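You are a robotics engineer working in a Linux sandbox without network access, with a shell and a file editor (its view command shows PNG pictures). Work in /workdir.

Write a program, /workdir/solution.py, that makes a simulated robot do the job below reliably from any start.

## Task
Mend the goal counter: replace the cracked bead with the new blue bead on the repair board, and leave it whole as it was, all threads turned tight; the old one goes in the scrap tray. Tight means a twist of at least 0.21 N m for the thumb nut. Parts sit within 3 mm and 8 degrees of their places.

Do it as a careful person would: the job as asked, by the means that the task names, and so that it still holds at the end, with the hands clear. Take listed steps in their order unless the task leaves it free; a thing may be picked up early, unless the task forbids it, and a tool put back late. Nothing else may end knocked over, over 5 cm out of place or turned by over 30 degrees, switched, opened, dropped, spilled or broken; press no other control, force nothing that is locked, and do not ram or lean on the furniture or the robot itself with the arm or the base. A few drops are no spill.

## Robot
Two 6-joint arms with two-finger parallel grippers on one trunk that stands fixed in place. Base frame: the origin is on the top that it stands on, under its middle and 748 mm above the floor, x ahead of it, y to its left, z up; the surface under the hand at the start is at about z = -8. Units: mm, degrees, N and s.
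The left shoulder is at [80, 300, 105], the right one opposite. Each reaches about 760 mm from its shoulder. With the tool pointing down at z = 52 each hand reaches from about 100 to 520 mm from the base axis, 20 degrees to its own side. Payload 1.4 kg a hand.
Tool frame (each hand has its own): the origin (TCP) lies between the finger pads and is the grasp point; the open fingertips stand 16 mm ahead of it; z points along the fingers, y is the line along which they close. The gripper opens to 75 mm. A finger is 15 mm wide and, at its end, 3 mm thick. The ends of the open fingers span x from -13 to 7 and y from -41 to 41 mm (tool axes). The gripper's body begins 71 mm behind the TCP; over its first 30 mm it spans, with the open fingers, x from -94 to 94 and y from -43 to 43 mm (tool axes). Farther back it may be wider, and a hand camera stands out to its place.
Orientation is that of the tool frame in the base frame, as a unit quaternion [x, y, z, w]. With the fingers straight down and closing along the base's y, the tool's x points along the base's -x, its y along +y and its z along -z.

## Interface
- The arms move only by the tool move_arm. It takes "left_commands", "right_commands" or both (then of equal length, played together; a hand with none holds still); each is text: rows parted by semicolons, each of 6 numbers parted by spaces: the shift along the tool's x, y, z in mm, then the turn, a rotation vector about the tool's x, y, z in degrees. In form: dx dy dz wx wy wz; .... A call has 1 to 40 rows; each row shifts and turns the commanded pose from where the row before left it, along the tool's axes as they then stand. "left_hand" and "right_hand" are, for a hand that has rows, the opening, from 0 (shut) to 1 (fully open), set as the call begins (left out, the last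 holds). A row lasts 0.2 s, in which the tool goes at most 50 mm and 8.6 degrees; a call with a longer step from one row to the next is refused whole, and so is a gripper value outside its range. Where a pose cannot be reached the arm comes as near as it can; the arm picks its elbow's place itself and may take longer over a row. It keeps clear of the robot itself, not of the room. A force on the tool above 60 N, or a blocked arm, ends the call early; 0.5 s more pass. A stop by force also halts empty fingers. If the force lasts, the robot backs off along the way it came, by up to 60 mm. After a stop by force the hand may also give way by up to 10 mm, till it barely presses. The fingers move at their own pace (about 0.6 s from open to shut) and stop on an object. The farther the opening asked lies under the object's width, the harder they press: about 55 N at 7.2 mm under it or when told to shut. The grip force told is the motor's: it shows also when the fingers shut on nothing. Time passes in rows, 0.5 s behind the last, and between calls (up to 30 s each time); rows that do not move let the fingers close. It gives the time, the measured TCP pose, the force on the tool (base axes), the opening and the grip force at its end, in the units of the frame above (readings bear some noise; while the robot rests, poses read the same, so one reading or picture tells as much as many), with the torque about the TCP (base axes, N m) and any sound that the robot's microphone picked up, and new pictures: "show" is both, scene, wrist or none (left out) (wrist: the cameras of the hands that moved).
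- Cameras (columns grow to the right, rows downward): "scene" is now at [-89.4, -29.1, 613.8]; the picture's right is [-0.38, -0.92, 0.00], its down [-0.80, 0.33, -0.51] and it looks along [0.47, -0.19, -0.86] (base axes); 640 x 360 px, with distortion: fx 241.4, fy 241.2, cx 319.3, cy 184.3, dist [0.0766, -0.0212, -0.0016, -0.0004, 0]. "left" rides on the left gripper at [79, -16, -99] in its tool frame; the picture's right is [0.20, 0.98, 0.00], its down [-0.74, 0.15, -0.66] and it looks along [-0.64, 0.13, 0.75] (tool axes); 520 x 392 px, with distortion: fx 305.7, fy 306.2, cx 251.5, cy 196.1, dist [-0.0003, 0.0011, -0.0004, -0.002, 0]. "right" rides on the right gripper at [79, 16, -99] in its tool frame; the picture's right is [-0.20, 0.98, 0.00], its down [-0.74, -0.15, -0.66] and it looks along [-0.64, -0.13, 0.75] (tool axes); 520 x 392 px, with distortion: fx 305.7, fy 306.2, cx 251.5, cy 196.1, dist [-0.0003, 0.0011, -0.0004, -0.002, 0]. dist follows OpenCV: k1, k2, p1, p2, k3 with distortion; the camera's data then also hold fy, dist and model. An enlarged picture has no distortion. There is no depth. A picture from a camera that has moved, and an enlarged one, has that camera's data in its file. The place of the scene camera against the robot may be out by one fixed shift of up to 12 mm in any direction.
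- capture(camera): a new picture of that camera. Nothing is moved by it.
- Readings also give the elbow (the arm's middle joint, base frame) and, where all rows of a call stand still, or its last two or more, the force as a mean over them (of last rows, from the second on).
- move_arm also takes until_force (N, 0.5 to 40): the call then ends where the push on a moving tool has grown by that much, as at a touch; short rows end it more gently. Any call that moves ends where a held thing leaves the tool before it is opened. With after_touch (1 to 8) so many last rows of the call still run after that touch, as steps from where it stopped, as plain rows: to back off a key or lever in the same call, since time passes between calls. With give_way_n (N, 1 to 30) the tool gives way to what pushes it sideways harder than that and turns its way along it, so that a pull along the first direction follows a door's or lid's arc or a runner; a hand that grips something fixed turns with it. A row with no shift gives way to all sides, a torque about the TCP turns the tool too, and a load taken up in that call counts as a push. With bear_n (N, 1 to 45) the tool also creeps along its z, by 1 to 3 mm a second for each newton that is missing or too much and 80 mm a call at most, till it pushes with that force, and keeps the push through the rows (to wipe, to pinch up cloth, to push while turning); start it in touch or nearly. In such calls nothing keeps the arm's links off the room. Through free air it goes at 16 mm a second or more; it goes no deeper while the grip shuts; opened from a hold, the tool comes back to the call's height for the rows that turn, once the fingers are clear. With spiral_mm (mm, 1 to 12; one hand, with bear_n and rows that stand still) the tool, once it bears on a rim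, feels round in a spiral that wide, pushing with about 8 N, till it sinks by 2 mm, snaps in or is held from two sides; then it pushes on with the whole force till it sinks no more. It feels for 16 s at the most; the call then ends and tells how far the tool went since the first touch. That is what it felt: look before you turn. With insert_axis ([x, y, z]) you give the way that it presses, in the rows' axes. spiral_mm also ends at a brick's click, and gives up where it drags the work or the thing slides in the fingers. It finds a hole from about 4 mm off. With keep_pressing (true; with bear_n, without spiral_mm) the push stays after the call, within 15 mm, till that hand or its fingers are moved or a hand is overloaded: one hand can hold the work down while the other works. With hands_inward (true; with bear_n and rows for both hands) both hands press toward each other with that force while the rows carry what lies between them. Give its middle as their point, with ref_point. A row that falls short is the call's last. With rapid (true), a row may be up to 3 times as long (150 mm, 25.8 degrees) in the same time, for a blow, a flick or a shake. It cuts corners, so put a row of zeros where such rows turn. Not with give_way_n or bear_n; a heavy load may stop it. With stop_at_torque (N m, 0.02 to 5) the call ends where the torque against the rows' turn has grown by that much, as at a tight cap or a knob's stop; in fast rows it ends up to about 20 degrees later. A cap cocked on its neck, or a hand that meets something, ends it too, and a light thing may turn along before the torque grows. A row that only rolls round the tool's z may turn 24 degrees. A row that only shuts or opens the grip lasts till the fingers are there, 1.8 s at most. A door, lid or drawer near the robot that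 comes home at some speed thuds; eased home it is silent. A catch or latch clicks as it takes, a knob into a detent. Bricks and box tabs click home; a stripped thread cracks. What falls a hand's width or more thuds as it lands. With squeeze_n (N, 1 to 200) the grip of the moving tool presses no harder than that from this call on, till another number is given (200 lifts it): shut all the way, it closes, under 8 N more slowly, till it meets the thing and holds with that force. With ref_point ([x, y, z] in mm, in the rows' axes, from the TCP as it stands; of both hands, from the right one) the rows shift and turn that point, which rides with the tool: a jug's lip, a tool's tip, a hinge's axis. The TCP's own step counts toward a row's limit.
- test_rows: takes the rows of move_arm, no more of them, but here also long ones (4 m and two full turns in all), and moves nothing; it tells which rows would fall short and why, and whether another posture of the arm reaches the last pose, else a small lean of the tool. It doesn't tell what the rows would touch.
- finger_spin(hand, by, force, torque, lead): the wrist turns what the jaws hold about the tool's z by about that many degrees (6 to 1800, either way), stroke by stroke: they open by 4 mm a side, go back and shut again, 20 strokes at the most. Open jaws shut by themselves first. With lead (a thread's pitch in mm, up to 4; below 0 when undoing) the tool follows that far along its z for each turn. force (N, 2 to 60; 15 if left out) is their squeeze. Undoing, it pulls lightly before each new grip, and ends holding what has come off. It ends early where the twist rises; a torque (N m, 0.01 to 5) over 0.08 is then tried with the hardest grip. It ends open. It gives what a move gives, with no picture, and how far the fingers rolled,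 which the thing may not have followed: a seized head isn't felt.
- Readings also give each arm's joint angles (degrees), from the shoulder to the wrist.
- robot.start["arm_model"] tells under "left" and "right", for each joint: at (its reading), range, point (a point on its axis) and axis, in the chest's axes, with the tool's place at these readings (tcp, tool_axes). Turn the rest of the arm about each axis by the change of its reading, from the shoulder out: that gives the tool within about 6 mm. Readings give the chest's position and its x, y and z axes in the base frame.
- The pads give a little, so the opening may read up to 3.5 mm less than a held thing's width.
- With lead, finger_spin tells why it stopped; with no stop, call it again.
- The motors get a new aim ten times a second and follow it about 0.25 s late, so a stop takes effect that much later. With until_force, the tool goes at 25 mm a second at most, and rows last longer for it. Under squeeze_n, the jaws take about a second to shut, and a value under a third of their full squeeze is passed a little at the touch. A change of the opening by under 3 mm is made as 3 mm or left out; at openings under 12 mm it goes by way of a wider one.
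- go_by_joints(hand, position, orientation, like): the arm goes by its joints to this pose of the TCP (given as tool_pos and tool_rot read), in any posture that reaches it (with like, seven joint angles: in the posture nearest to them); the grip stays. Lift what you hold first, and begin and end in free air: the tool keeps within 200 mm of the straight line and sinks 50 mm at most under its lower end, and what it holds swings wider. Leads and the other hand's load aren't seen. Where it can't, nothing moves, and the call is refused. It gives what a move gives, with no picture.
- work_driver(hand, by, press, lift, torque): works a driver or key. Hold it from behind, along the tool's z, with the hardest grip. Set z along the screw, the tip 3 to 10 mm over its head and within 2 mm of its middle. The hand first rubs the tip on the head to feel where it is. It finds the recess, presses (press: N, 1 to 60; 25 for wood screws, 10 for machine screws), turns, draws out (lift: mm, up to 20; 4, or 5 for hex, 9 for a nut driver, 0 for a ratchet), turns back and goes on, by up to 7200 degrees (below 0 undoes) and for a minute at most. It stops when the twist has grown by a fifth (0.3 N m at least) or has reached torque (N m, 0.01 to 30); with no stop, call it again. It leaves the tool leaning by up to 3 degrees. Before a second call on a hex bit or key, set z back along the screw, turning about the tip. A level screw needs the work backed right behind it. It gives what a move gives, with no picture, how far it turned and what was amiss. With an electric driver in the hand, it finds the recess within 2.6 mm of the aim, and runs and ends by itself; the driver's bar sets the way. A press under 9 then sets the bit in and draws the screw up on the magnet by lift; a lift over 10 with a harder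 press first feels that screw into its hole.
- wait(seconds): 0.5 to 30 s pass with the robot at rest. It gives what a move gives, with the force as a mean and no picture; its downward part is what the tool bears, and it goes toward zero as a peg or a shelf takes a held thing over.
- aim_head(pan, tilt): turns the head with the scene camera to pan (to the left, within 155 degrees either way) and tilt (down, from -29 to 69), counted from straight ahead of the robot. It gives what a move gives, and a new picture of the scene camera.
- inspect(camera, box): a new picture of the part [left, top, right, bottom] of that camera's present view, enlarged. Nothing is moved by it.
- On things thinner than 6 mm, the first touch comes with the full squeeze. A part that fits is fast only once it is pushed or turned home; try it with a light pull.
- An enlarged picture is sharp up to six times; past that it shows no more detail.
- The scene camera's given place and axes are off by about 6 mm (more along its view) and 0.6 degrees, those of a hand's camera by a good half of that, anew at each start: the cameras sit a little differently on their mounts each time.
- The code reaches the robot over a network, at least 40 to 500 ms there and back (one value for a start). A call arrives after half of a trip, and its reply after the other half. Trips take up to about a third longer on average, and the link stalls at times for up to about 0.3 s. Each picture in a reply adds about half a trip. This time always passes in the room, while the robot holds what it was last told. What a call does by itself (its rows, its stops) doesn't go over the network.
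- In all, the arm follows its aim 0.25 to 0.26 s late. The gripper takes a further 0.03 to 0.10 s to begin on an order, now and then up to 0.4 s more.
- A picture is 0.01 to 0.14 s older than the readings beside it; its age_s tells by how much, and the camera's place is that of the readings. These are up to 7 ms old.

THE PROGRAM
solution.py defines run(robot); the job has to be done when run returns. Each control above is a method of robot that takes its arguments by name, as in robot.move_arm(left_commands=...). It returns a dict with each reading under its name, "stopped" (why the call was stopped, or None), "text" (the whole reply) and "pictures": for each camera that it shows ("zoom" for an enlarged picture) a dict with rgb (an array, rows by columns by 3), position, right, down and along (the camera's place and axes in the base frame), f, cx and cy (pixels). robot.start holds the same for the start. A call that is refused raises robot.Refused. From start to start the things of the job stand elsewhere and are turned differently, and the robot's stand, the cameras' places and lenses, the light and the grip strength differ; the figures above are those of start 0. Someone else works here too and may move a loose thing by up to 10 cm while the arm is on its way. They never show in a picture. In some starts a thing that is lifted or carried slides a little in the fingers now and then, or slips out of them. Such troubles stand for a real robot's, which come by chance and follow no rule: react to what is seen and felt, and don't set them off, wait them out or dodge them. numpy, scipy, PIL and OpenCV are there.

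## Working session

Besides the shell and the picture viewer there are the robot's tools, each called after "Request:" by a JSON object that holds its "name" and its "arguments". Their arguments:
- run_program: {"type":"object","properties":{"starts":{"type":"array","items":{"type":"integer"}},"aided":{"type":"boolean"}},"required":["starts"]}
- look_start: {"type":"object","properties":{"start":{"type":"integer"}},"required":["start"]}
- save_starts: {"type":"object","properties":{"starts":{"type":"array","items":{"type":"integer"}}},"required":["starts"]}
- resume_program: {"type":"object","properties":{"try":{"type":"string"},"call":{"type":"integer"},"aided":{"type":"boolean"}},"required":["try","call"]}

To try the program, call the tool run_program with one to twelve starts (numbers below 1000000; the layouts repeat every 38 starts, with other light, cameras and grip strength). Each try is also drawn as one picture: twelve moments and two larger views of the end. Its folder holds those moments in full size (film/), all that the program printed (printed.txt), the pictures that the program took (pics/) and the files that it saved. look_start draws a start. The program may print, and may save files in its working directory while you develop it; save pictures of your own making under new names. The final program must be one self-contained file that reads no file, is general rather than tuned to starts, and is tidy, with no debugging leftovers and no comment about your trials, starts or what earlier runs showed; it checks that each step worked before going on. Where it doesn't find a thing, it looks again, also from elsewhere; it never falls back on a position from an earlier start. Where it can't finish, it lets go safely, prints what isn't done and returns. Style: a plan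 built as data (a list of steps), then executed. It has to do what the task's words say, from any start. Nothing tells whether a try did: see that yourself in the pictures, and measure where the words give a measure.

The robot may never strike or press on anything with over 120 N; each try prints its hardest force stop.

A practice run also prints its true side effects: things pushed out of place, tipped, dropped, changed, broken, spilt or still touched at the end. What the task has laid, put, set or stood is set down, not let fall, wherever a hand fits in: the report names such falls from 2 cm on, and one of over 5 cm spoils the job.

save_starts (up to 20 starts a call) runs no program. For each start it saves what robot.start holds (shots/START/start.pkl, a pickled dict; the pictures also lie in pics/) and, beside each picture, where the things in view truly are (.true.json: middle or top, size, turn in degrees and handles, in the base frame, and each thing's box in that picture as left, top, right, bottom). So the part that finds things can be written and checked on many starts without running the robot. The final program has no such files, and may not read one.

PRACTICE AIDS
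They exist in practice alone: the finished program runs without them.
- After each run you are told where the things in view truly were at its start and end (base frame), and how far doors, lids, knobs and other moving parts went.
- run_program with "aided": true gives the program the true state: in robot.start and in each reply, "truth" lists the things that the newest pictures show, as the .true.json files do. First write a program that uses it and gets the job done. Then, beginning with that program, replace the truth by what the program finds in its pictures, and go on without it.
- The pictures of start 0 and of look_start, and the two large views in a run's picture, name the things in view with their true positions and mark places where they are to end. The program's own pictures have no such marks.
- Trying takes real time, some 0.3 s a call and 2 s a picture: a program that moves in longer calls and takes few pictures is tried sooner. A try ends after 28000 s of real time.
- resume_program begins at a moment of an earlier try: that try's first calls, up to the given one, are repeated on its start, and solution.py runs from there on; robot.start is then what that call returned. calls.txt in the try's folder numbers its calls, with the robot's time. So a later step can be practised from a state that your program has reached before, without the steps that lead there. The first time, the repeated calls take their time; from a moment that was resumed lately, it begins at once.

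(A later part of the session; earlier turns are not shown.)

```bash
cd /workdir && python3 -c "
import json
for s in [1,15,22]:
  print(s)
  for c in ['scene','left','right']:
    for t in json.load(open(f'shots/{s}/pics/000_{c}.true.json'))['things']: 
        t.pop('corners',0);t.pop('own_corners',0)
        if c=='scene' or s==1: print(c,t)
"; python3 -c "
import cv2,numpy as np,scipy
print(cv2.__version__,np.__version__,scipy.__version__)
for k in range(3):
  ims=[cv2.imread(f'shots/{s}/pics/000_scene.png') for s in range(k*12,k*12+12)]
  cv2.imwrite(f'pics/all{k}.png',np.vstack([np.hstack(ims[i:i+3]) for i in range(0,12,3)]))
"; which gcc g++ cc; python3 -c "import torch" ; python3 -c "import mujoco"; python3 -c "import matplotlib"; python3 -c "import sklearn"
```

```text
1
scene {'name': 'rubber bumper', 'centre': [335.0, 343.0, 33.0], 'size': [21.0, 21.0, 9.0], 'yaw': -94.0, 'tilt': 0, 'foot_top_z': [29.0, 37.0]}
scene {'name': 'blue bead', 'centre': [335.0, 343.0, 44.0], 'size': [25.0, 25.0, 13.0], 'yaw': -94.0, 'tilt': 0, 'foot_top_z': [37.0, 50.0], 'box': [320, 191, 329, 196]}
scene {'name': 'blue bead', 'centre': [335.0, 343.0, 57.0], 'size': [25.0, 25.0, 13.0], 'yaw': -94.0, 'tilt': 0, 'foot_top_z': [50.0, 63.0], 'box': [320, 188, 329, 192]}
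scene {'name': 'blue bead', 'centre': [335.0, 343.0, 83.0], 'size': [25.0, 25.0, 13.0], 'yaw': -94.0, 'tilt': 0, 'foot_top_z': [77.0, 90.0], 'box': [320, 181, 329, 186]}
scene {'name': 'white bead', 'centre': [335.0, 343.0, 96.0], 'size': [25.0, 25.0, 13.0], 'yaw': -94.0, 'tilt': 0, 'foot_top_z': [90.0, 103.0], 'box': [320, 175, 329, 183]}
scene {'name': 'rubber bumper', 'centre': [335.0, 343.0, 107.0], 'size': [21.0, 21.0, 9.0], 'yaw': -94.0, 'tilt': 0, 'foot_top_z': [103.0, 112.0], 'box': [321, 173, 329, 179]}
scene {'name': 'end bracket', 'centre': [344.0, 343.0, 137.0], 'size': [38.0, 52.0, 13.0], 'yaw': -94.0, 'tilt': 0, 'foot_top_z': [131.0, 144.0], 'box': [315, 156, 339, 176]}
scene {'name': 'thumb nut', 'centre': [335.0, 343.0, 150.0], 'size': [28.0, 28.0, 12.0], 'yaw': -94.0, 'tilt': 0, 'foot_top_z': [144.0, 156.0], 'box': [319, 159, 331, 168]}
scene {'name': 'cracked bead', 'centre': [335.0, 343.0, 70.0], 'size': [25.0, 25.0, 13.0], 'yaw': -94.0, 'tilt': 0, 'foot_top_z': [63.0, 77.0], 'box': [320, 184, 329, 189]}
scene {'name': 'scrap', 'top': [297.0, 204.0, 12.0], 'size': [91.0, 91.0], 'yaw': -94.0}
scene {'name': 'counter frame', 'centre': [343.0, 343.0, 83.0], 'size': [38.0, 49.0, 149.0], 'yaw': -94.0, 'tilt': 0, 'foot_top_z': [8.0, 157.0], 'box': [316, 162, 336, 202]}
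scene {'name': 'repair board', 'centre': [335.0, 343.0, 13.0], 'size': [435.0, 284.0, 27.0], 'yaw': -94.0, 'tilt': 0, 'foot_top_z': [-1.0, 27.0], 'box': [239, 156, 415, 284]}
scene {'name': 'scrap tray', 'centre': [297.0, 204.0, 19.0], 'size': [97.0, 97.0, 22.0], 'yaw': -94.0, 'tilt': 0, 'foot_top_z': [8.0, 30.0], 'box': [335, 208, 385, 254]}
scene {'name': 'linen napkin', 'centre': [320.0, -178.0, 16.0], 'top_z': 47.0, 'lies_open': 0.28, 'box': [460, 274, 582, 354]}
scene {'name': 'guest tray leaflet', 'centre': [566.0, -224.0, 132.0], 'size': [420.0, 193.0, 265.0], 'yaw': -94.0, 'tilt': 0, 'foot_top_z': [-1.0, 265.0], 'box': [464, 115, 661, 330]}
scene {'name': 'goal counter leaflet', 'centre': [599.0, 336.0, 132.0], 'size': [420.0, 193.0, 265.0], 'yaw': -94.0, 'tilt': 0, 'foot_top_z': [-1.0, 265.0], 'box': [324, 52, 470, 201]}
left {'name': 'rubber bumper', 'centre': [335.0, 343.0, 33.0], 'size': [21.0, 21.0, 9.0], 'yaw': -94.0, 'tilt': 0, 'foot_top_z': [29.0, 37.0], 'box': [366, -8, 375, 16]}
left {'name': 'blue bead', 'centre': [335.0, 343.0, 44.0], 'size': [25.0, 25.0, 13.0], 'yaw': -94.0, 'tilt': 0, 'foot_top_z': [37.0, 50.0], 'box': [367, -8, 387, 34]}
left {'name': 'blue bead', 'centre': [335.0, 343.0, 57.0], 'size': [25.0, 25.0, 13.0], 'yaw': -94.0, 'tilt': 0, 'foot_top_z': [50.0, 63.0], 'box': [376, -8, 404, 43]}
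left {'name': 'blue bead', 'centre': [335.0, 343.0, 83.0], 'size': [25.0, 25.0, 13.0], 'yaw': -94.0, 'tilt': 0, 'foot_top_z': [77.0, 90.0], 'box': [394, -8, 464, 64]}
left {'name': 'white bead', 'centre': [335.0, 343.0, 96.0], 'size': [25.0, 25.0, 13.0], 'yaw': -94.0, 'tilt': 0, 'foot_top_z': [90.0, 103.0], 'box': [406, -4, 488, 81]}
left {'name': 'rubber bumper', 'centre': [335.0, 343.0, 107.0], 'size': [21.0, 21.0, 9.0], 'yaw': -94.0, 'tilt': 0, 'foot_top_z': [103.0, 112.0], 'box': [426, 10, 484, 77]}
left {'name': 'end bracket', 'centre': [344.0, 343.0, 137.0], 'size': [38.0, 52.0, 13.0], 'yaw': -94.0, 'tilt': 0, 'foot_top_z': [131.0, 144.0], 'box': [371, -8, 521, 221]}
left {'name': 'thumb nut', 'centre': [335.0, 343.0, 150.0], 'size': [28.0, 28.0, 12.0], 'yaw': -94.0, 'tilt': 0, 'foot_top_z': [144.0, 156.0], 'box': [485, 77, 521, 178]}
left {'name': 'cracked bead', 'centre': [335.0, 343.0, 70.0], 'size': [25.0, 25.0, 13.0], 'yaw': -94.0, 'tilt': 0, 'foot_top_z': [63.0, 77.0], 'box': [384, -8, 427, 53]}
left {'name': 'scrap', 'top': [297.0, 204.0, 12.0], 'size': [91.0, 91.0], 'yaw': -94.0}
left {'name': 'counter frame', 'centre': [343.0, 343.0, 83.0], 'size': [38.0, 49.0, 149.0], 'yaw': -94.0, 'tilt': 0, 'foot_top_z': [8.0, 157.0], 'box': [323, -8, 460, 188]}
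left {'name': 'repair board', 'centre': [335.0, 343.0, 13.0], 'size': [435.0, 284.0, 27.0], 'yaw': -94.0, 'tilt': 0, 'foot_top_z': [-1.0, 27.0], 'box': [-22, -10, 521, 238]}
left {'name': 'scrap tray', 'centre': [297.0, 204.0, 19.0], 'size': [97.0, 97.0, 22.0], 'yaw': -94.0, 'tilt': 0, 'foot_top_z': [8.0, 30.0]}
left {'name': 'linen napkin', 'centre': [320.0, -178.0, 16.0], 'top_z': 47.0, 'lies_open': 0.28}
left {'name': 'guest tray leaflet', 'centre': [566.0, -224.0, 132.0], 'size': [420.0, 193.0, 265.0], 'yaw': -94.0, 'tilt': 0, 'foot_top_z': [-1.0, 265.0]}
left {'name': 'goal counter leaflet', 'centre': [599.0, 336.0, 132.0], 'size': [420.0, 193.0, 265.0], 'yaw': -94.0, 'tilt': 0, 'foot_top_z': [-1.0, 265.0], 'box': [-21, 135, 465, 401]}
right {'name': 'rubber bumper', 'centre': [335.0, 343.0, 33.0], 'size': [21.0, 21.0, 9.0], 'yaw': -94.0, 'tilt': 0, 'foot_top_z': [29.0, 37.0]}
right {'name': 'blue bead', 'centre': [335.0, 343.0, 44.0], 'size': [25.0, 25.0, 13.0], 'yaw': -94.0, 'tilt': 0, 'foot_top_z': [37.0, 50.0]}
right {'name': 'blue bead', 'centre': [335.0, 343.0, 57.0], 'size': [25.0, 25.0, 13.0], 'yaw': -94.0, 'tilt': 0, 'foot_top_z': [50.0, 63.0]}
right {'name': 'blue bead', 'centre': [335.0, 343.0, 83.0], 'size': [25.0, 25.0, 13.0], 'yaw': -94.0, 'tilt': 0, 'foot_top_z': [77.0, 90.0]}
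right {'name': 'white bead', 'centre': [335.0, 343.0, 96.0], 'size': [25.0, 25.0, 13.0], 'yaw': -94.0, 'tilt': 0, 'foot_top_z': [90.0, 103.0]}
right {'name': 'rubber bumper', 'centre': [335.0, 343.0, 107.0], 'size': [21.0, 21.0, 9.0], 'yaw': -94.0, 'tilt': 0, 'foot_top_z': [103.0, 112.0]}
right {'name': 'end bracket', 'centre': [344.0, 343.0, 137.0], 'size': [38.0, 52.0, 13.0], 'yaw': -94.0, 'tilt': 0, 'foot_top_z': [131.0, 144.0]}
right {'name': 'thumb nut', 'centre': [335.0, 343.0, 150.0], 'size': [28.0, 28.0, 12.0], 'yaw': -94.0, 'tilt': 0, 'foot_top_z': [144.0, 156.0]}
right {'name': 'cracked bead', 'centre': [335.0, 343.0, 70.0], 'size': [25.0, 25.0, 13.0], 'yaw': -94.0, 'tilt': 0, 'foot_top_z': [63.0, 77.0]}
right {'name': 'scrap', 'top': [297.0, 204.0, 12.0], 'size': [91.0, 91.0], 'yaw': -94.0}
right {'name': 'counter frame', 'centre': [343.0, 343.0, 83.0], 'size': [38.0, 49.0, 149.0], 'yaw': -94.0, 'tilt': 0, 'foot_top_z': [8.0, 157.0]}
right {'name': 'repair board', 'centre': [335.0, 343.0, 13.0], 'size': [435.0, 284.0, 27.0], 'yaw': -94.0, 'tilt': 0, 'foot_top_z': [-1.0, 27.0]}
right {'name': 'scrap tray', 'centre': [297.0, 204.0, 19.0], 'size': [97.0, 97.0, 22.0], 'yaw': -94.0, 'tilt': 0, 'foot_top_z': [8.0, 30.0]}
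right {'name': 'linen napkin', 'centre': [320.0, -178.0, 16.0], 'top_z': 47.0, 'lies_open': 0.28, 'box': [290, -8, 505, 56]}
right {'name': 'guest tray leaflet', 'centre': [566.0, -224.0, 132.0], 'size': [420.0, 193.0, 265.0], 'yaw': -94.0, 'tilt': 0, 'foot_top_z': [-1.0, 265.0], 'box': [109, 113, 521, 401]}
right {'name': 'goal counter leaflet', 'centre': [599.0, 336.0, 132.0], 'size': [420.0, 193.0, 265.0], 'yaw': -94.0, 'tilt': 0, 'foot_top_z': [-1.0, 265.0]}
15
scene {'name': 'rubber bumper', 'centre': [348.0, 351.0, 35.0], 'size': [24.0, 24.0, 10.0], 'yaw': -91.0, 'tilt': 0, 'foot_top_z': [30.0, 40.0]}
scene {'name': 'blue bead', 'centre': [348.0, 351.0, 47.0], 'size': [28.0, 28.0, 15.0], 'yaw': -91.0, 'tilt': 0, 'foot_top_z': [40.0, 55.0], 'box': [375, 218, 385, 225]}
scene {'name': 'blue bead', 'centre': [348.0, 351.0, 62.0], 'size': [28.0, 28.0, 15.0], 'yaw': -91.0, 'tilt': 0, 'foot_top_z': [55.0, 70.0], 'box': [376, 215, 387, 221]}
scene {'name': 'blue bead', 'centre': [348.0, 351.0, 92.0], 'size': [28.0, 28.0, 15.0], 'yaw': -91.0, 'tilt': 0, 'foot_top_z': [85.0, 100.0], 'box': [377, 207, 389, 214]}
scene {'name': 'white bead', 'centre': [348.0, 351.0, 107.0], 'size': [28.0, 28.0, 15.0], 'yaw': -91.0, 'tilt': 0, 'foot_top_z': [100.0, 115.0], 'box': [378, 202, 389, 210]}
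scene {'name': 'rubber bumper', 'centre': [348.0, 351.0, 120.0], 'size': [24.0, 24.0, 10.0], 'yaw': -91.0, 'tilt': 0, 'foot_top_z': [115.0, 125.0], 'box': [380, 199, 389, 206]}
scene {'name': 'end bracket', 'centre': [358.0, 351.0, 154.0], 'size': [43.0, 59.0, 15.0], 'yaw': -91.0, 'tilt': 0, 'foot_top_z': [146.0, 162.0], 'box': [380, 183, 398, 203]}
scene {'name': 'thumb nut', 'centre': [348.0, 351.0, 168.0], 'size': [32.0, 32.0, 14.0], 'yaw': -91.0, 'tilt': 0, 'foot_top_z': [162.0, 175.0], 'box': [388, 186, 395, 194]}
scene {'name': 'cracked bead', 'centre': [348.0, 351.0, 77.0], 'size': [28.0, 28.0, 15.0], 'yaw': -91.0, 'tilt': 0, 'foot_top_z': [70.0, 85.0], 'box': [376, 211, 388, 218]}
scene {'name': 'scrap', 'top': [345.0, 242.0, 11.0], 'size': [92.0, 92.0], 'yaw': 175.0}
scene {'name': 'counter frame', 'centre': [357.0, 351.0, 92.0], 'size': [43.0, 56.0, 170.0], 'yaw': -91.0, 'tilt': 0, 'foot_top_z': [7.0, 177.0], 'box': [369, 186, 398, 233]}
scene {'name': 'scrap tray', 'centre': [345.0, 242.0, 17.0], 'size': [98.0, 98.0, 21.0], 'yaw': 175.0, 'tilt': 0, 'foot_top_z': [7.0, 28.0], 'box': [384, 231, 438, 277]}
scene {'name': 'repair board', 'centre': [348.0, 351.0, 13.0], 'size': [494.0, 322.0, 31.0], 'yaw': -91.0, 'tilt': 0, 'foot_top_z': [-3.0, 28.0], 'box': [286, 178, 495, 347]}
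scene {'name': 'linen napkin', 'centre': [359.0, -171.0, 14.0], 'top_z': 45.0, 'lies_open': 0.28, 'box': [531, 344, 629, 375]}
scene {'name': 'goal counter leaflet', 'centre': [621.0, 329.0, 130.0], 'size': [420.0, 193.0, 265.0], 'yaw': -91.0, 'tilt': 0, 'foot_top_z': [-3.0, 262.0], 'box': [402, 89, 574, 254]}
scene {'name': 'guest tray leaflet', 'centre': [606.0, -204.0, 130.0], 'size': [420.0, 193.0, 265.0], 'yaw': -91.0, 'tilt': 0, 'foot_top_z': [-3.0, 262.0], 'box': [534, 178, 661, 372]}
22
scene {'name': 'blue bead', 'centre': [328.0, 346.0, 40.0], 'size': [27.0, 27.0, 15.0], 'yaw': -92.0, 'tilt': 0, 'foot_top_z': [33.0, 47.0]}
scene {'name': 'blue bead', 'centre': [328.0, 346.0, 55.0], 'size': [27.0, 27.0, 15.0], 'yaw': -92.0, 'tilt': 0, 'foot_top_z': [47.0, 62.0], 'box': [341, 172, 349, 177]}
scene {'name': 'blue bead', 'centre': [340.0, 284.0, 8.0], 'size': [27.0, 27.0, 15.0], 'yaw': -157.0, 'tilt': 0, 'foot_top_z': [0.0, 15.0], 'box': [356, 185, 363, 193]}
scene {'name': 'blue bead', 'centre': [328.0, 346.0, 84.0], 'size': [27.0, 27.0, 15.0], 'yaw': -92.0, 'tilt': 0, 'foot_top_z': [77.0, 91.0], 'box': [342, 166, 350, 172]}
scene {'name': 'white bead', 'centre': [328.0, 346.0, 99.0], 'size': [27.0, 27.0, 15.0], 'yaw': -92.0, 'tilt': 0, 'foot_top_z': [91.0, 106.0], 'box': [342, 163, 351, 169]}
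scene {'name': 'rubber bumper', 'centre': [328.0, 346.0, 111.0], 'size': [23.0, 23.0, 9.0], 'yaw': -92.0, 'tilt': 0, 'foot_top_z': [106.0, 115.0], 'box': [343, 160, 350, 165]}
scene {'name': 'end bracket', 'centre': [338.0, 346.0, 144.0], 'size': [42.0, 58.0, 15.0], 'yaw': -92.0, 'tilt': 0, 'foot_top_z': [136.0, 151.0], 'box': [341, 146, 360, 163]}
scene {'name': 'thumb nut', 'centre': [328.0, 346.0, 158.0], 'size': [31.0, 31.0, 14.0], 'yaw': -92.0, 'tilt': 0, 'foot_top_z': [151.0, 165.0], 'box': [345, 148, 353, 156]}
scene {'name': 'cracked bead', 'centre': [328.0, 346.0, 69.0], 'size': [27.0, 27.0, 15.0], 'yaw': -92.0, 'tilt': 0, 'foot_top_z': [62.0, 77.0], 'box': [341, 170, 350, 174]}
scene {'name': 'scrap', 'top': [234.0, 347.0, 4.0], 'size': [90.0, 90.0], 'yaw': 98.0}
scene {'name': 'counter frame', 'centre': [336.0, 346.0, 83.0], 'size': [42.0, 54.0, 165.0], 'yaw': -92.0, 'tilt': 0, 'foot_top_z': [0.0, 166.0], 'box': [337, 150, 357, 185]}
scene {'name': 'repair board', 'centre': [328.0, 346.0, 6.0], 'size': [481.0, 314.0, 30.0], 'yaw': -92.0, 'tilt': 0, 'foot_top_z': [-9.0, 21.0], 'box': [272, 145, 425, 260]}
scene {'name': 'linen napkin', 'centre': [335.0, -175.0, 8.0], 'top_z': 39.0, 'lies_open': 0.28, 'box': [449, 250, 548, 318]}
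scene {'name': 'guest tray leaflet', 'centre': [581.0, -211.0, 124.0], 'size': [420.0, 193.0, 265.0], 'yaw': -92.0, 'tilt': 0, 'foot_top_z': [-9.0, 256.0], 'box': [455, 126, 654, 318]}
scene {'name': 'goal counter leaflet', 'centre': [597.0, 339.0, 124.0], 'size': [420.0, 193.0, 265.0], 'yaw': -92.0, 'tilt': 0, 'foot_top_z': [-9.0, 256.0], 'box': [354, 62, 481, 190]}
scene {'name': 'scrap tray', 'centre': [234.0, 347.0, 11.0], 'size': [96.0, 96.0, 22.0], 'yaw': 98.0, 'tilt': 0, 'foot_top_z': [0.0, 22.0], 'box': [322, 182, 345, 213]}
4.12.0 2.3.5 1.16.1which: no gcc in (/usr/local/sbin:/usr/local/bin:/usr/sbin:/usr/bin:/sbin:/bin)
which: no g++ in (/usr/local/sbin:/usr/local/bin:/usr/sbin:/usr/bin:/sbin:/bin)
which: no cc in (/usr/local/sbin:/usr/local/bin:/usr/sbin:/usr/bin:/sbin:/bin)
Traceback (most recent call last):
  File "<string>", line 1, in <module>
    import torch
ModuleNotFoundError: No module named 'torch'
Traceback (most recent call last):
  File "<string>", line 1, in <module>
    import matplotlib
ModuleNotFoundError: No module named 'matplotlib'
Traceback (most recent call last):
  File "<string>", line 1, in <module>
    import sklearn
ModuleNotFoundError: No module named 'sklearn'
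```

View /workdir/pics/all0.png

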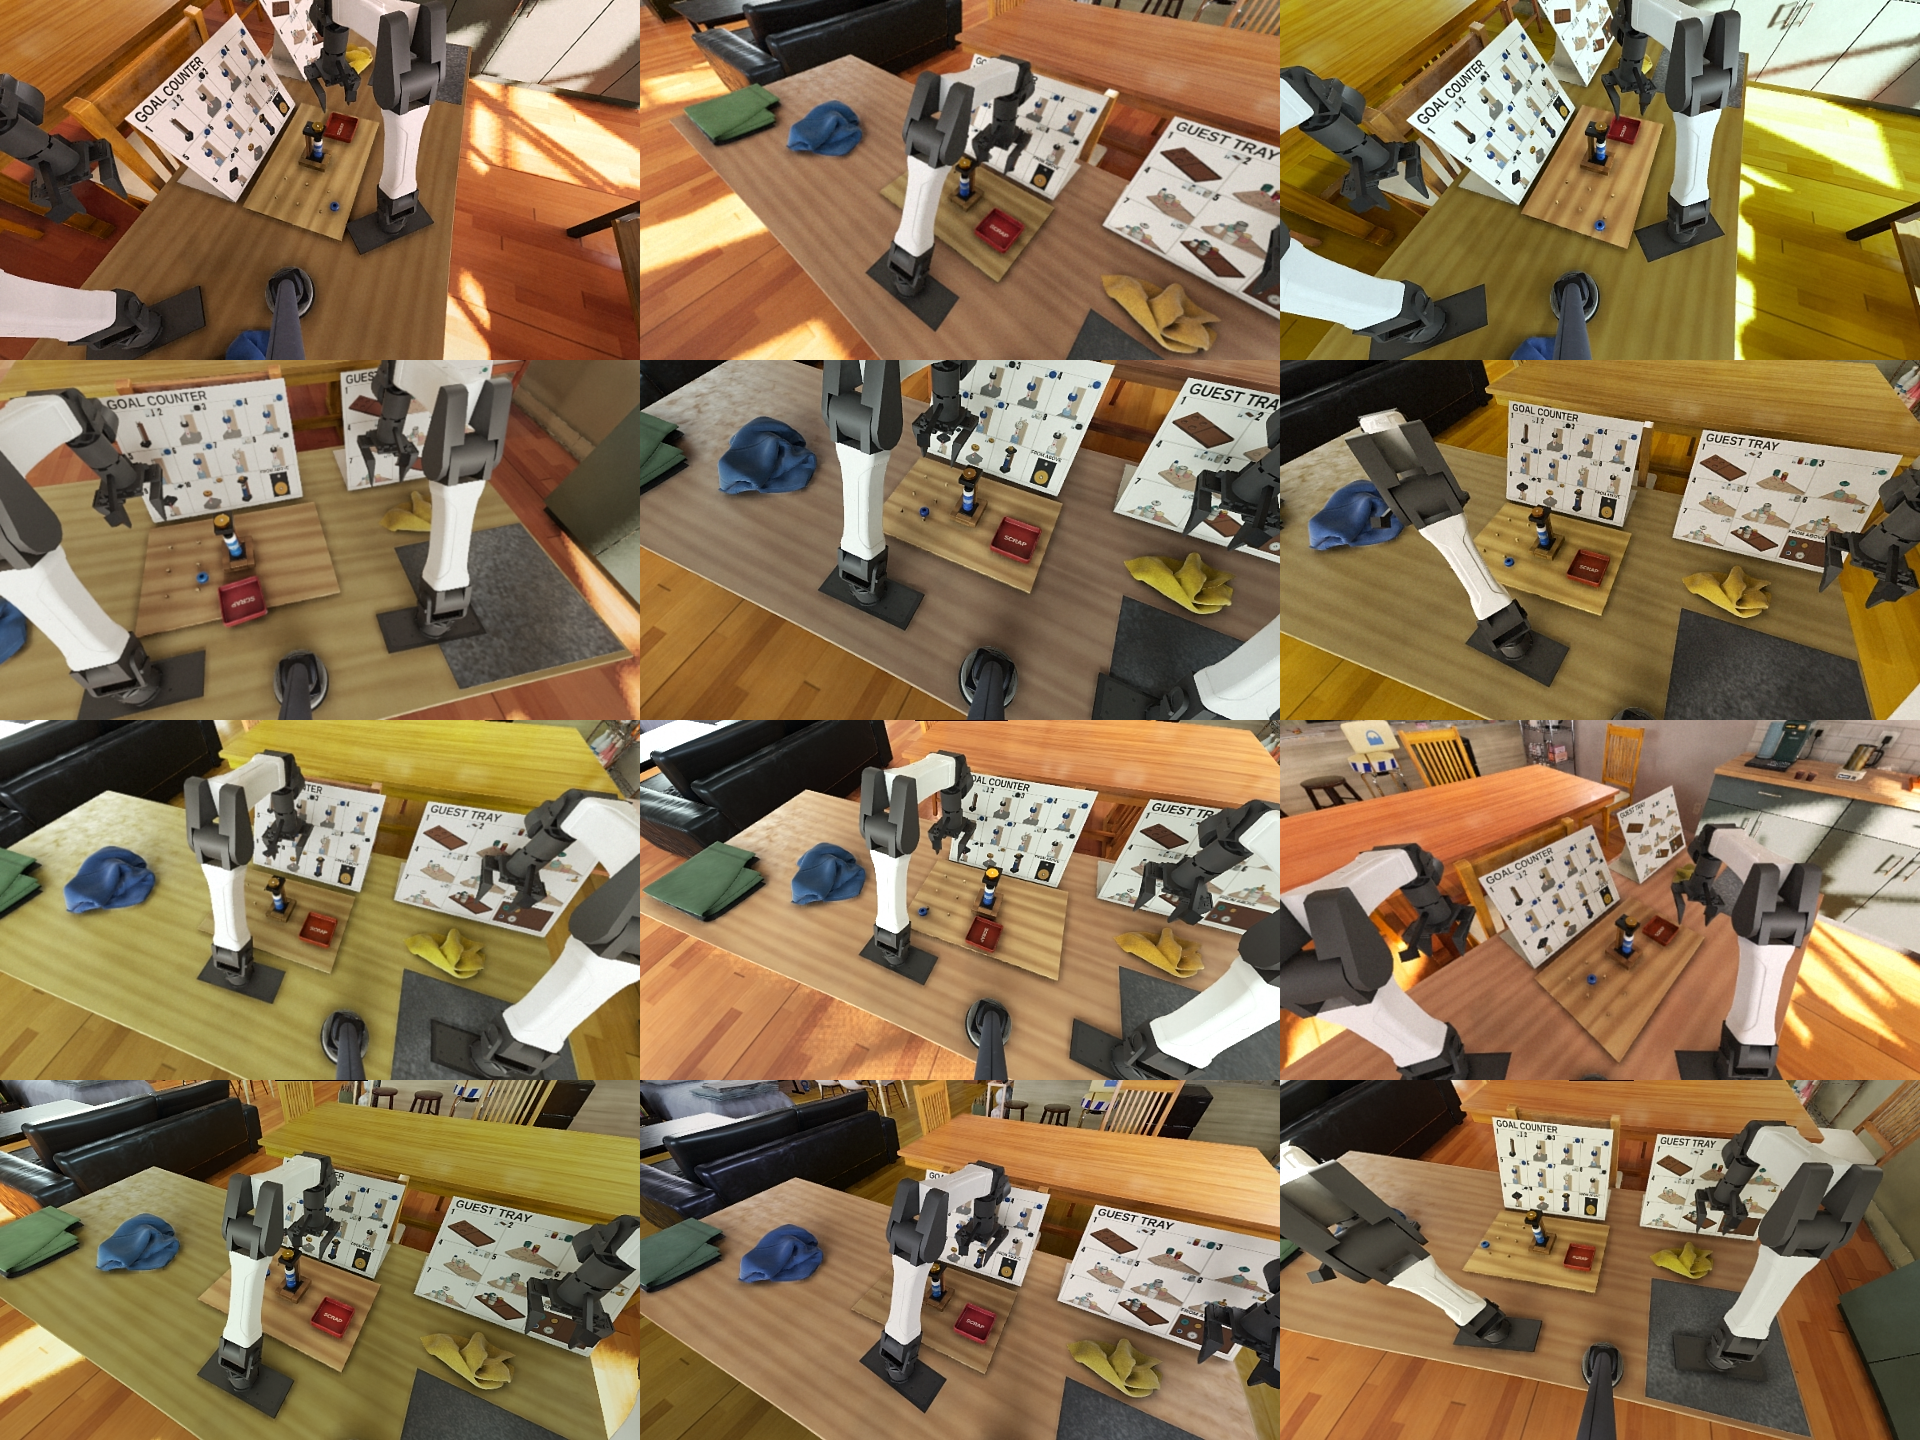

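```bash
cd /workdir && cat > solution.py <<'E'
import numpy as np
def run(robot):
    print(robot.start.keys())
    for box in ([205,25,345,95],[205,70,275,130],[255,70,335,150],[205,90,285,150],[235,120,285,190],[185,125,255,200],[180,115,345,225]):
        r=robot.inspect(camera='scene',box=box)
        print(r['text'])
        p=r['pictures']['zoom']
        print({k:(v if k!='rgb' else v.shape) for k,v in p.items()})
    print(dir(robot))
E
```

```text
(no output)
```

Request:
{"name": "run_program", "arguments": {"starts": [11], "aided": true}}

```text
start 11: the program ran to its end; ended at 3 s after 7 calls; force stops 0; side effects: none; picture: runs/004_start11/film.png
truly, at the start (base frame, mm): blue bead middle [372.0, 257.0, 37.0], turned -95.0 degrees; blue bead middle [372.0, 257.0, 50.0], turned -95.0 degrees; blue bead middle [350.0, 456.0, 7.0], turned 102.0 degrees; blue bead middle [372.0, 257.0, 78.0], turned -95.0 degrees; white bead middle [372.0, 257.0, 92.0], turned -95.0 degrees; rubber bumper middle [372.0, 257.0, 103.0], turned -95.0 degrees; end bracket middle [382.0, 256.0, 134.0], turned -95.0 degrees; thumb nut middle [372.0, 257.0, 147.0], turned -95.0 degrees; cracked bead middle [372.0, 257.0, 64.0], turned -95.0 degrees; scrap top [331.0, 112.0, 4.0], turned -95.0 degrees; linen napkin middle [351.0, -265.0, 7.0], its own corners [[374.0, -252.0, -9.0], [383.0, -351.0, -6.0], [404.0, -347.0, 12.0], [374.0, -133.0, -9.0]], 28% lying open; guest tray leaflet middle [596.0, -313.0, 123.0], turned -95.0 degrees; counter frame middle [380.0, 256.0, 77.0], turned -95.0 degrees; blue shorts middle [350.0, 856.0, 17.0], its own corners (two of the hem, then the upper outer ends) [[276.0, 890.0, -8.0], [453.0, 883.0, -8.0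], [339.0, 852.0, 12.0], [332.0, 882.0, 19.0]], the middle of its top edge [282.0, 902.0, 15.0], 21% lying open; repair board middle [372.0, 257.0, 5.0], turned -95.0 degrees; scrap tray middle [331.0, 112.0, 11.0], turned -95.0 degrees
truly, at the end (base frame, mm): rubber bumper middle [372.0, 257.0, 26.0], turned -95.0 degrees; blue bead middle [372.0, 257.0, 37.0], turned -95.0 degrees; blue bead middle [372.0, 257.0, 50.0], turned -95.0 degrees; blue bead middle [350.0, 456.0, 7.0], turned 102.0 degrees; blue bead middle [372.0, 257.0, 78.0], turned -95.0 degrees; white bead middle [372.0, 257.0, 92.0], turned -95.0 degrees; rubber bumper middle [372.0, 257.0, 103.0], turned -95.0 degrees; end bracket middle [382.0, 256.0, 134.0], turned -95.0 degrees; thumb nut middle [372.0, 257.0, 147.0], turned -95.0 degrees; cracked bead middle [372.0, 257.0, 64.0], turned -95.0 degrees; scrap top [331.0, 112.0, 4.0], turned -95.0 degrees; linen napkin middle [351.0, -265.0, 7.0], its own corners [[374.0, -252.0, -9.0], [383.0, -351.0, -6.0], [404.0, -347.0, 12.0], [374.0, -133.0, -9.0]], 28% lying open; guest tray leaflet middle [596.0, -313.0, 123.0], turned -95.0 degrees; counter frame middle [380.0, 256.0, 77.0], turned -95.0 degrees; blue shorts middle [350.0, 856.0, 17.0], its own corners (two of the hem, then the upper outer ends) [[276.0, 890.0, -8.0], [453.0, 883.0, -8.0], [339.0, 852.0, 12.0], [332.0, 882.0, 19.0]], the middle of its top edge [282.0, 902.0, 15.0], 21% lying open; repair board middle [372.0, 257.0, 5.0], turned -95.0 degrees
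16.9]), 'right': array([ 0.0993, -0.9951,  0.    ]), 'down': array([-0.8361, -0.0835, -0.5423]), 'along': array([ 0.5396,  0.0539, -0.8402]), 'f': 986.4, 'cx': 520.6, 'cy': 743.2, 'age_s': 0.032, 'rgb': (358, 640, 3)}
6.12 times; it has an f, cx and cy of its own
{'position': array([-80.9,   7.9, 616.9]), 'right': array([ 0.0993, -0.9951,  0.    ]), 'down': array([-0.8361, -0.0835, -0.5423]), 'along': array([ 0.5396,  0.0539, -0.8402]), 'f': 1283.2, 'cx': 792.9, 'cy': 682.1, 'age_s': 0.025, 'rgb': (358, 640, 3)}
4.60 times; it has an f, cx and cy of its own
{'position': array([-80.9,   7.9, 616.9]), 'right': array([ 0.0993, -0.9951,  0.    ]), 'down': array([-0.8361, -0.0835, -0.5423]), 'along': array([ 0.5396,  0.0539, -0.8402]), 'f': 965.0, 'cx': 430.5, 'cy': 514.4, 'age_s': 0.051, 'rgb': (358, 640, 3)}
6.05 times; it has an f, cx and cy of its own
{'position': array([-80.9,   7.9, 616.9]), 'right': array([ 0.0993, -0.9951,  0.    ]), 'down': array([-0.8361, -0.0835, -0.5423]), 'along': array([ 0.5396,  0.0539, -0.8402]), 'f': 1269.6, 'cx': 760.1, 'cy': 560.8, 'age_s': 0.053, 'rgb': (358, 640, 3)}
5.16 times; it has an f, cx and cy of its own
{'position': array([-80.9,   7.9, 616.9]), 'right': array([ 0.0993, -0.9951,  0.    ]), 'down': array([-0.8361, -0.0835, -0.5423]), 'along': array([ 0.5396,  0.0539, -0.8402]), 'f': 1082.9, 'cx': 622.5, 'cy': 328.7, 'age_s': 0.022, 'rgb': (358, 640, 3)}
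4.83 times; it has an f, cx and cy of its own
{'position': array([-80.9,   7.9, 616.9]), 'right': array([ 0.0993, -0.9951,  0.    ]), 'down': array([-0.8361, -0.0835, -0.5423]), 'along': array([ 0.5396,  0.0539, -0.8402]), 'f': 1014.1, 'cx': 789.2, 'cy': 282.8, 'age_s': 0.055, 'rgb': (358, 640, 3)}
3.28 times; it has an f, cx and cy of its own
{'position': array([-80.9,   7.9, 616.9]), 'right': array([ 0.0993, -0.9951,  0.    ]), 'down': array([-0.8361, -0.0835, -0.5423]), 'along': array([ 0.5396,  0.0539, -0.8402]), 'f': 688.2, 'cx': 499.7, 'cy': 225.1, 'age_s': 0.04, 'rgb': (358, 640, 3)}
['Refused', '__class__', '__copy__', '__deepcopy__', '__delattr__', '__dict__', '__dir__', '__doc__', '__eq__', '__firstlineno__', '__format__', '__ge__', '__getattr__', '__getattribute__', '__getstate__', '__gt__', '__hash__', '__init__', '__init_subclass__', '__le__', '__lt__', '__module__', '__ne__', '__new__', '__reduce__', '__reduce_ex__', '__repr__', '__setattr__', '__sizeof__', '__static_attributes__', '__str__', '__subclasshook__', '__weakref__', '_answer', '_n', 'start']
```

```bash
cd /workdir && ls -R runs/004_start11; cat runs/004_start11/calls.txt; cat > mont.py <<'E'
import sys,cv2,numpy as np
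def mont(files,out,cols=3,scale=1,label=True):
    ims=[cv2.imread(f) if isinstance(f,str) else f for f in files]
    h=max(i.shape[0] for i in ims);w=max(i.shape[1] for i in ims)
    rows=(len(ims)+cols-1)//cols
    M=np.zeros((rows*h,cols*w,3),np.uint8)
    for k,i in enumerate(ims):
        i=i.copy()
        if label and isinstance(files[k],str): cv2.putText(i,files[k].split('/')[-1][:-4],(3,14),0,0.5,(0,255,255),1)
        M[k//cols*h:k//cols*h+i.shape[0],k%cols*w:k%cols*w+i.shape[1]]=i
    if scale!=1: M=cv2.resize(M,None,fx=scale,fy=scale,interpolation=cv2.INTER_AREA if scale<1 else cv2.INTER_CUBIC)
    cv2.imwrite(out,M)
if __name__=='__main__':
    mont(sys.argv[4:],sys.argv[1],int(sys.argv[2]),float(sys.argv[3]))
E
python3 mont.py pics/m.png 3 1 runs/004_start11/pics/*zoom*.png
```

```text
runs/004_start11:
calls.txt
film
film.png
pics
printed.txt
solution.py

runs/004_start11/film:
00_0s.png
01_0s.png
02_0s.png
03_0s.png
04_0s.png
05_0s.png
06_3s.png
07_3s.png
08_3s.png
09_3s.png
10_3s.png
11_3s.png

runs/004_start11/pics:
000_left.json
000_left.png
000_right.json
000_right.png
000_scene.json
000_scene.png
001_zoom.json
001_zoom.png
002_zoom.json
002_zoom.png
003_zoom.json
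003_zoom.png
004_zoom.json
004_zoom.png
005_zoom.json
005_zoom.png
006_zoom.json
006_zoom.png
007_zoom.json
007_zoom.png
1 0.1 s inspect
2 0.5 s inspect
3 0.8 s inspect
4 1.2 s inspect
5 1.6 s inspect
6 2.0 s inspect
7 2.4 s inspect
```

View /workdir/pics/m.png

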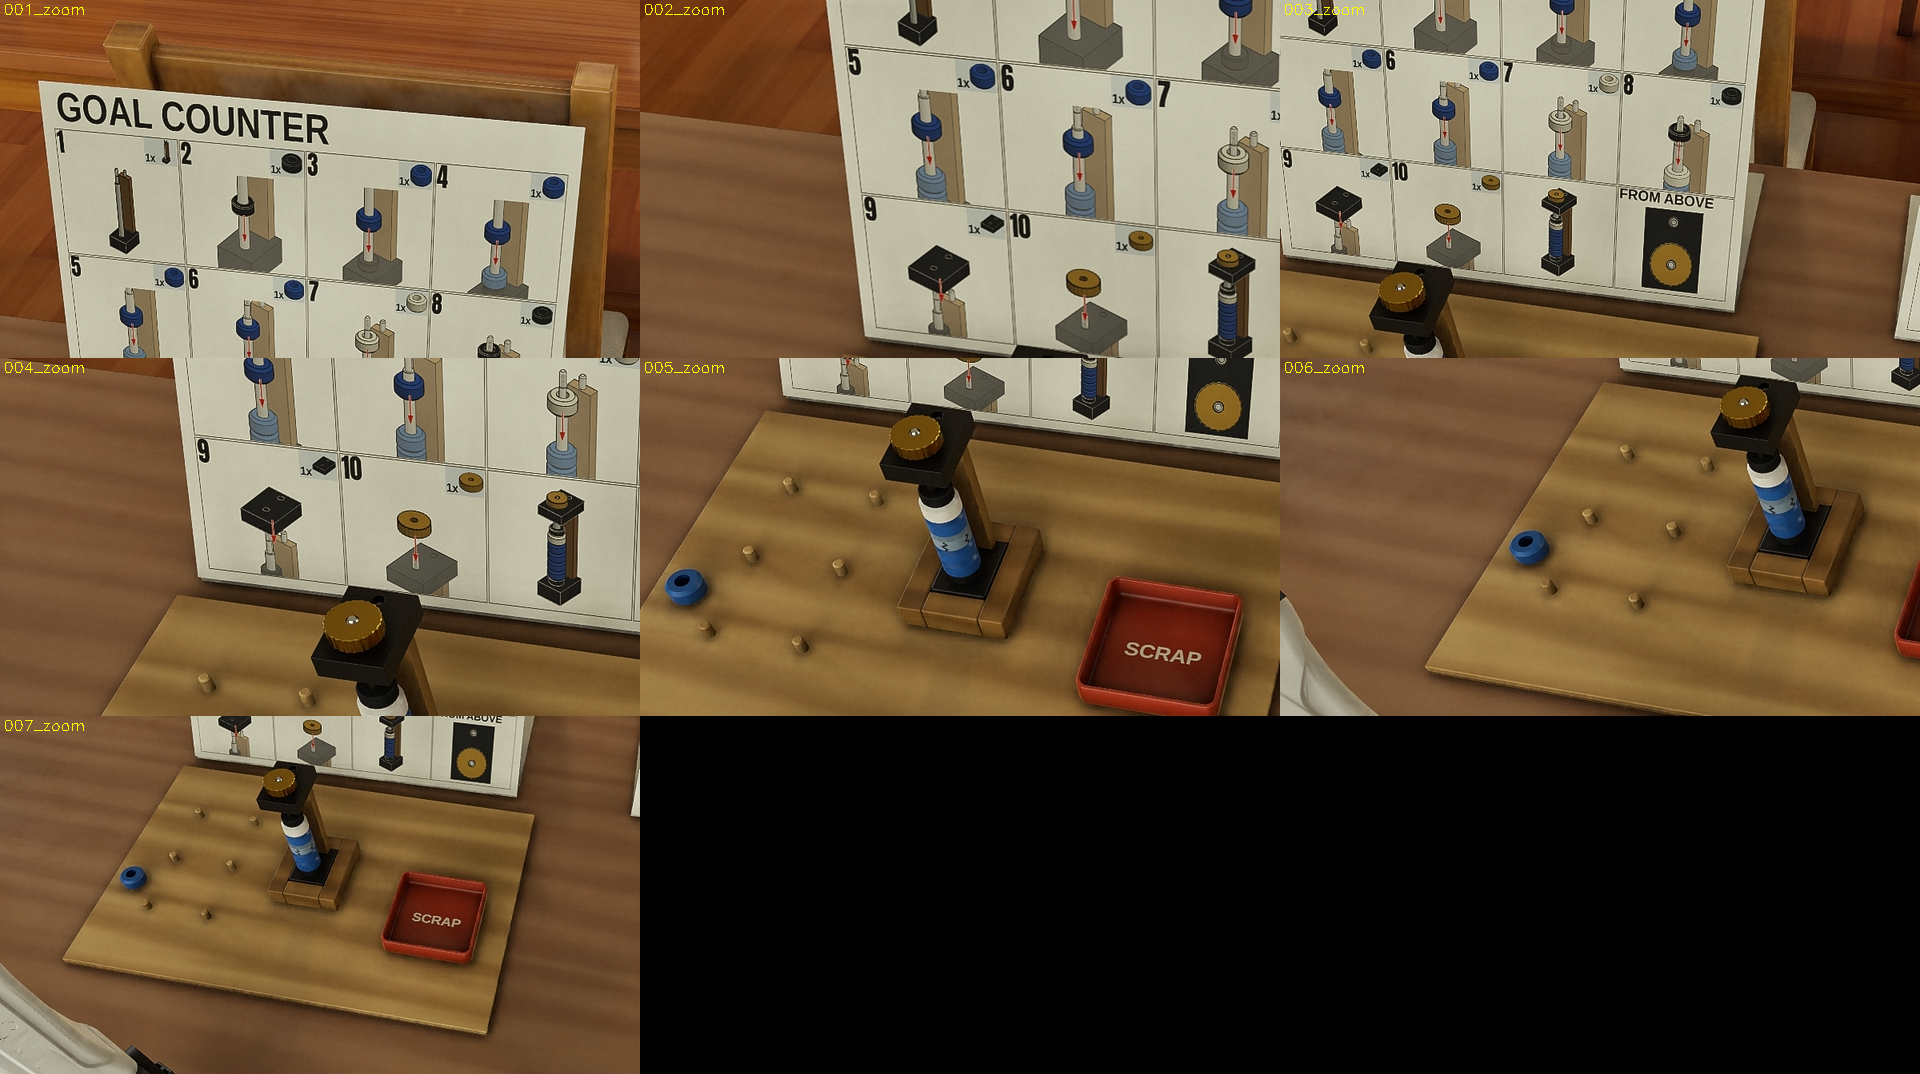

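```bash
cd /workdir && mkdir -p dev && cat > dev/base.py <<'E'
import numpy as np, pickle, cv2
from scipy.spatial.transform import Rotation as Rot
DOWN = np.diag([-1.0, 1.0, -1.0])
def Rz(a): return Rot.from_euler('z', a, degrees=True).as_matrix()
def Ry(a): return Rot.from_euler('y', a, degrees=True).as_matrix()
def Rx(a): return Rot.from_euler('x', a, degrees=True).as_matrix()
def att(yaw, tilt): return Rz(yaw) @ Ry(-tilt) @ DOWN
LOG = []
class Rec:
    def __init__(s, robot): s.r = robot; s.start = robot.start; s.Refused = robot.Refused; s.last = robot.start; LOG.append(('start', {}, robot.start))
    def __getattr__(s, n):
        def f(**k):
            r = getattr(s.r, n)(**k); LOG.append((n, k, r))
            if 'left_tool_pos' in r: s.last = r
            return r
        return f
def mark(n, **k): LOG.append(('mark', dict(k, name=n), {}))
def dump(): pickle.dump(LOG, open('log.pkl', 'wb'))
class Arm:
    def __init__(s, robot, side):
        s.robot, s.side = robot, side
        s.cp, s.cR = s.pose()
    def get(s, k): return s.robot.last[s.side + '_' + k]
    def pose(s): return np.array(s.get('tool_pos'), float), Rot.from_quat(s.get('tool_rot')).as_matrix()
    def rows(s, p, R, step=30, astep=7, n=None):
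        rv = Rot.from_matrix(s.cR.T @ R).as_rotvec()
        if n is None: n = int(max(1, np.ceil(np.linalg.norm(p - s.cp) / step), np.ceil(np.degrees(np.linalg.norm(rv)) / astep)))
        out = []
        for i in range(n):
            Ri = s.cR @ Rot.from_rotvec(rv * i / n).as_matrix()
            out.append(np.r_[Ri.T @ (p - s.cp) / n, np.degrees(rv) / n])
        s.cp, s.cR = np.array(p, float), R
        return out
    def send(s, rows, hand=None, **k):
        k[s.side + '_commands'] = '; '.join(' '.join('%.4f' % v for v in r) for r in rows)
        if hand is not None: k[s.side + '_hand'] = hand
        return s.robot.move_arm(**k)
    def go(s, p, R=None, step=30, astep=7, n=None, **k):
        return s.send(s.rows(np.array(p, float), s.cR if R is None else R, step, astep, n), **k)
    def err(s):
        p, R = s.pose()
        return p - s.cp, np.degrees(Rot.from_matrix(R @ s.cR.T).as_rotvec())
    def say(s, t=''):
        e = s.err()
        print(t, 't', s.robot.last['time_s'], 'p', s.pose()[0], 'e', e[0].round(1), e[1].round(2), 'F', s.get('contact_force'), 'M', s.get('moment'), 'w', s.get('width'), s.robot.last['stopped'])
E
cat > dev/e1.py <<'E'
def run(robot):
    robot = Rec(robot)
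    try:
        L = Arm(robot, 'left'); R = Arm(robot, 'right')
        for i in range(3):
            r = L.go(L.cp); L.say('zero')
        print(r['text']); print(r.keys())
        L.go(L.cp + [0, 0, 120]); L.say('up')
        L.go([344, 190, 220], att(0, 0), show='both'); L.say('over')
        R.go(R.cp + [0, 0, 100])
        R.go([344, -20, 230], att(90, 45), show='both'); R.say('R')
        print(R.get('joint angles'))
        L.go([344, 190, 220], att(0, 0), hand=0.33, show='wrist'); L.say('over')
        robot.capture(camera='right')
        L.go([344, 190, 220], att(0, 0), hand=0.0, show='wrist'); L.say('over')
        robot.capture(camera='right')
        L.go([344, 190, 220], att(90, 0), hand=0.33, show='wrist'); L.say('over')
        robot.capture(camera='right')
        L.go([344, 190, 220], att(-90, 0), hand=0.33, show='wrist'); L.say('over')
        robot.capture(camera='right')
        L.go([340, 190, 190], att(0, 25), hand=0.5, show='wrist'); L.say('over')
        robot.capture(camera='right')
        L.go([344, 190, 190], att(0, 0), hand=0.5, show='wrist'); L.say('over')
        for d in ([1,0,0],[0,1,0],[0,0,1]):
            for sg in [1]*5+[-1]*5:
                L.go(L.cp + sg*np.array(d)); L.say(str(sg*np.array(d)))
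    finally:
        dump()
E
cat dev/base.py dev/e1.py > solution.py
```

```text
(no output)
```

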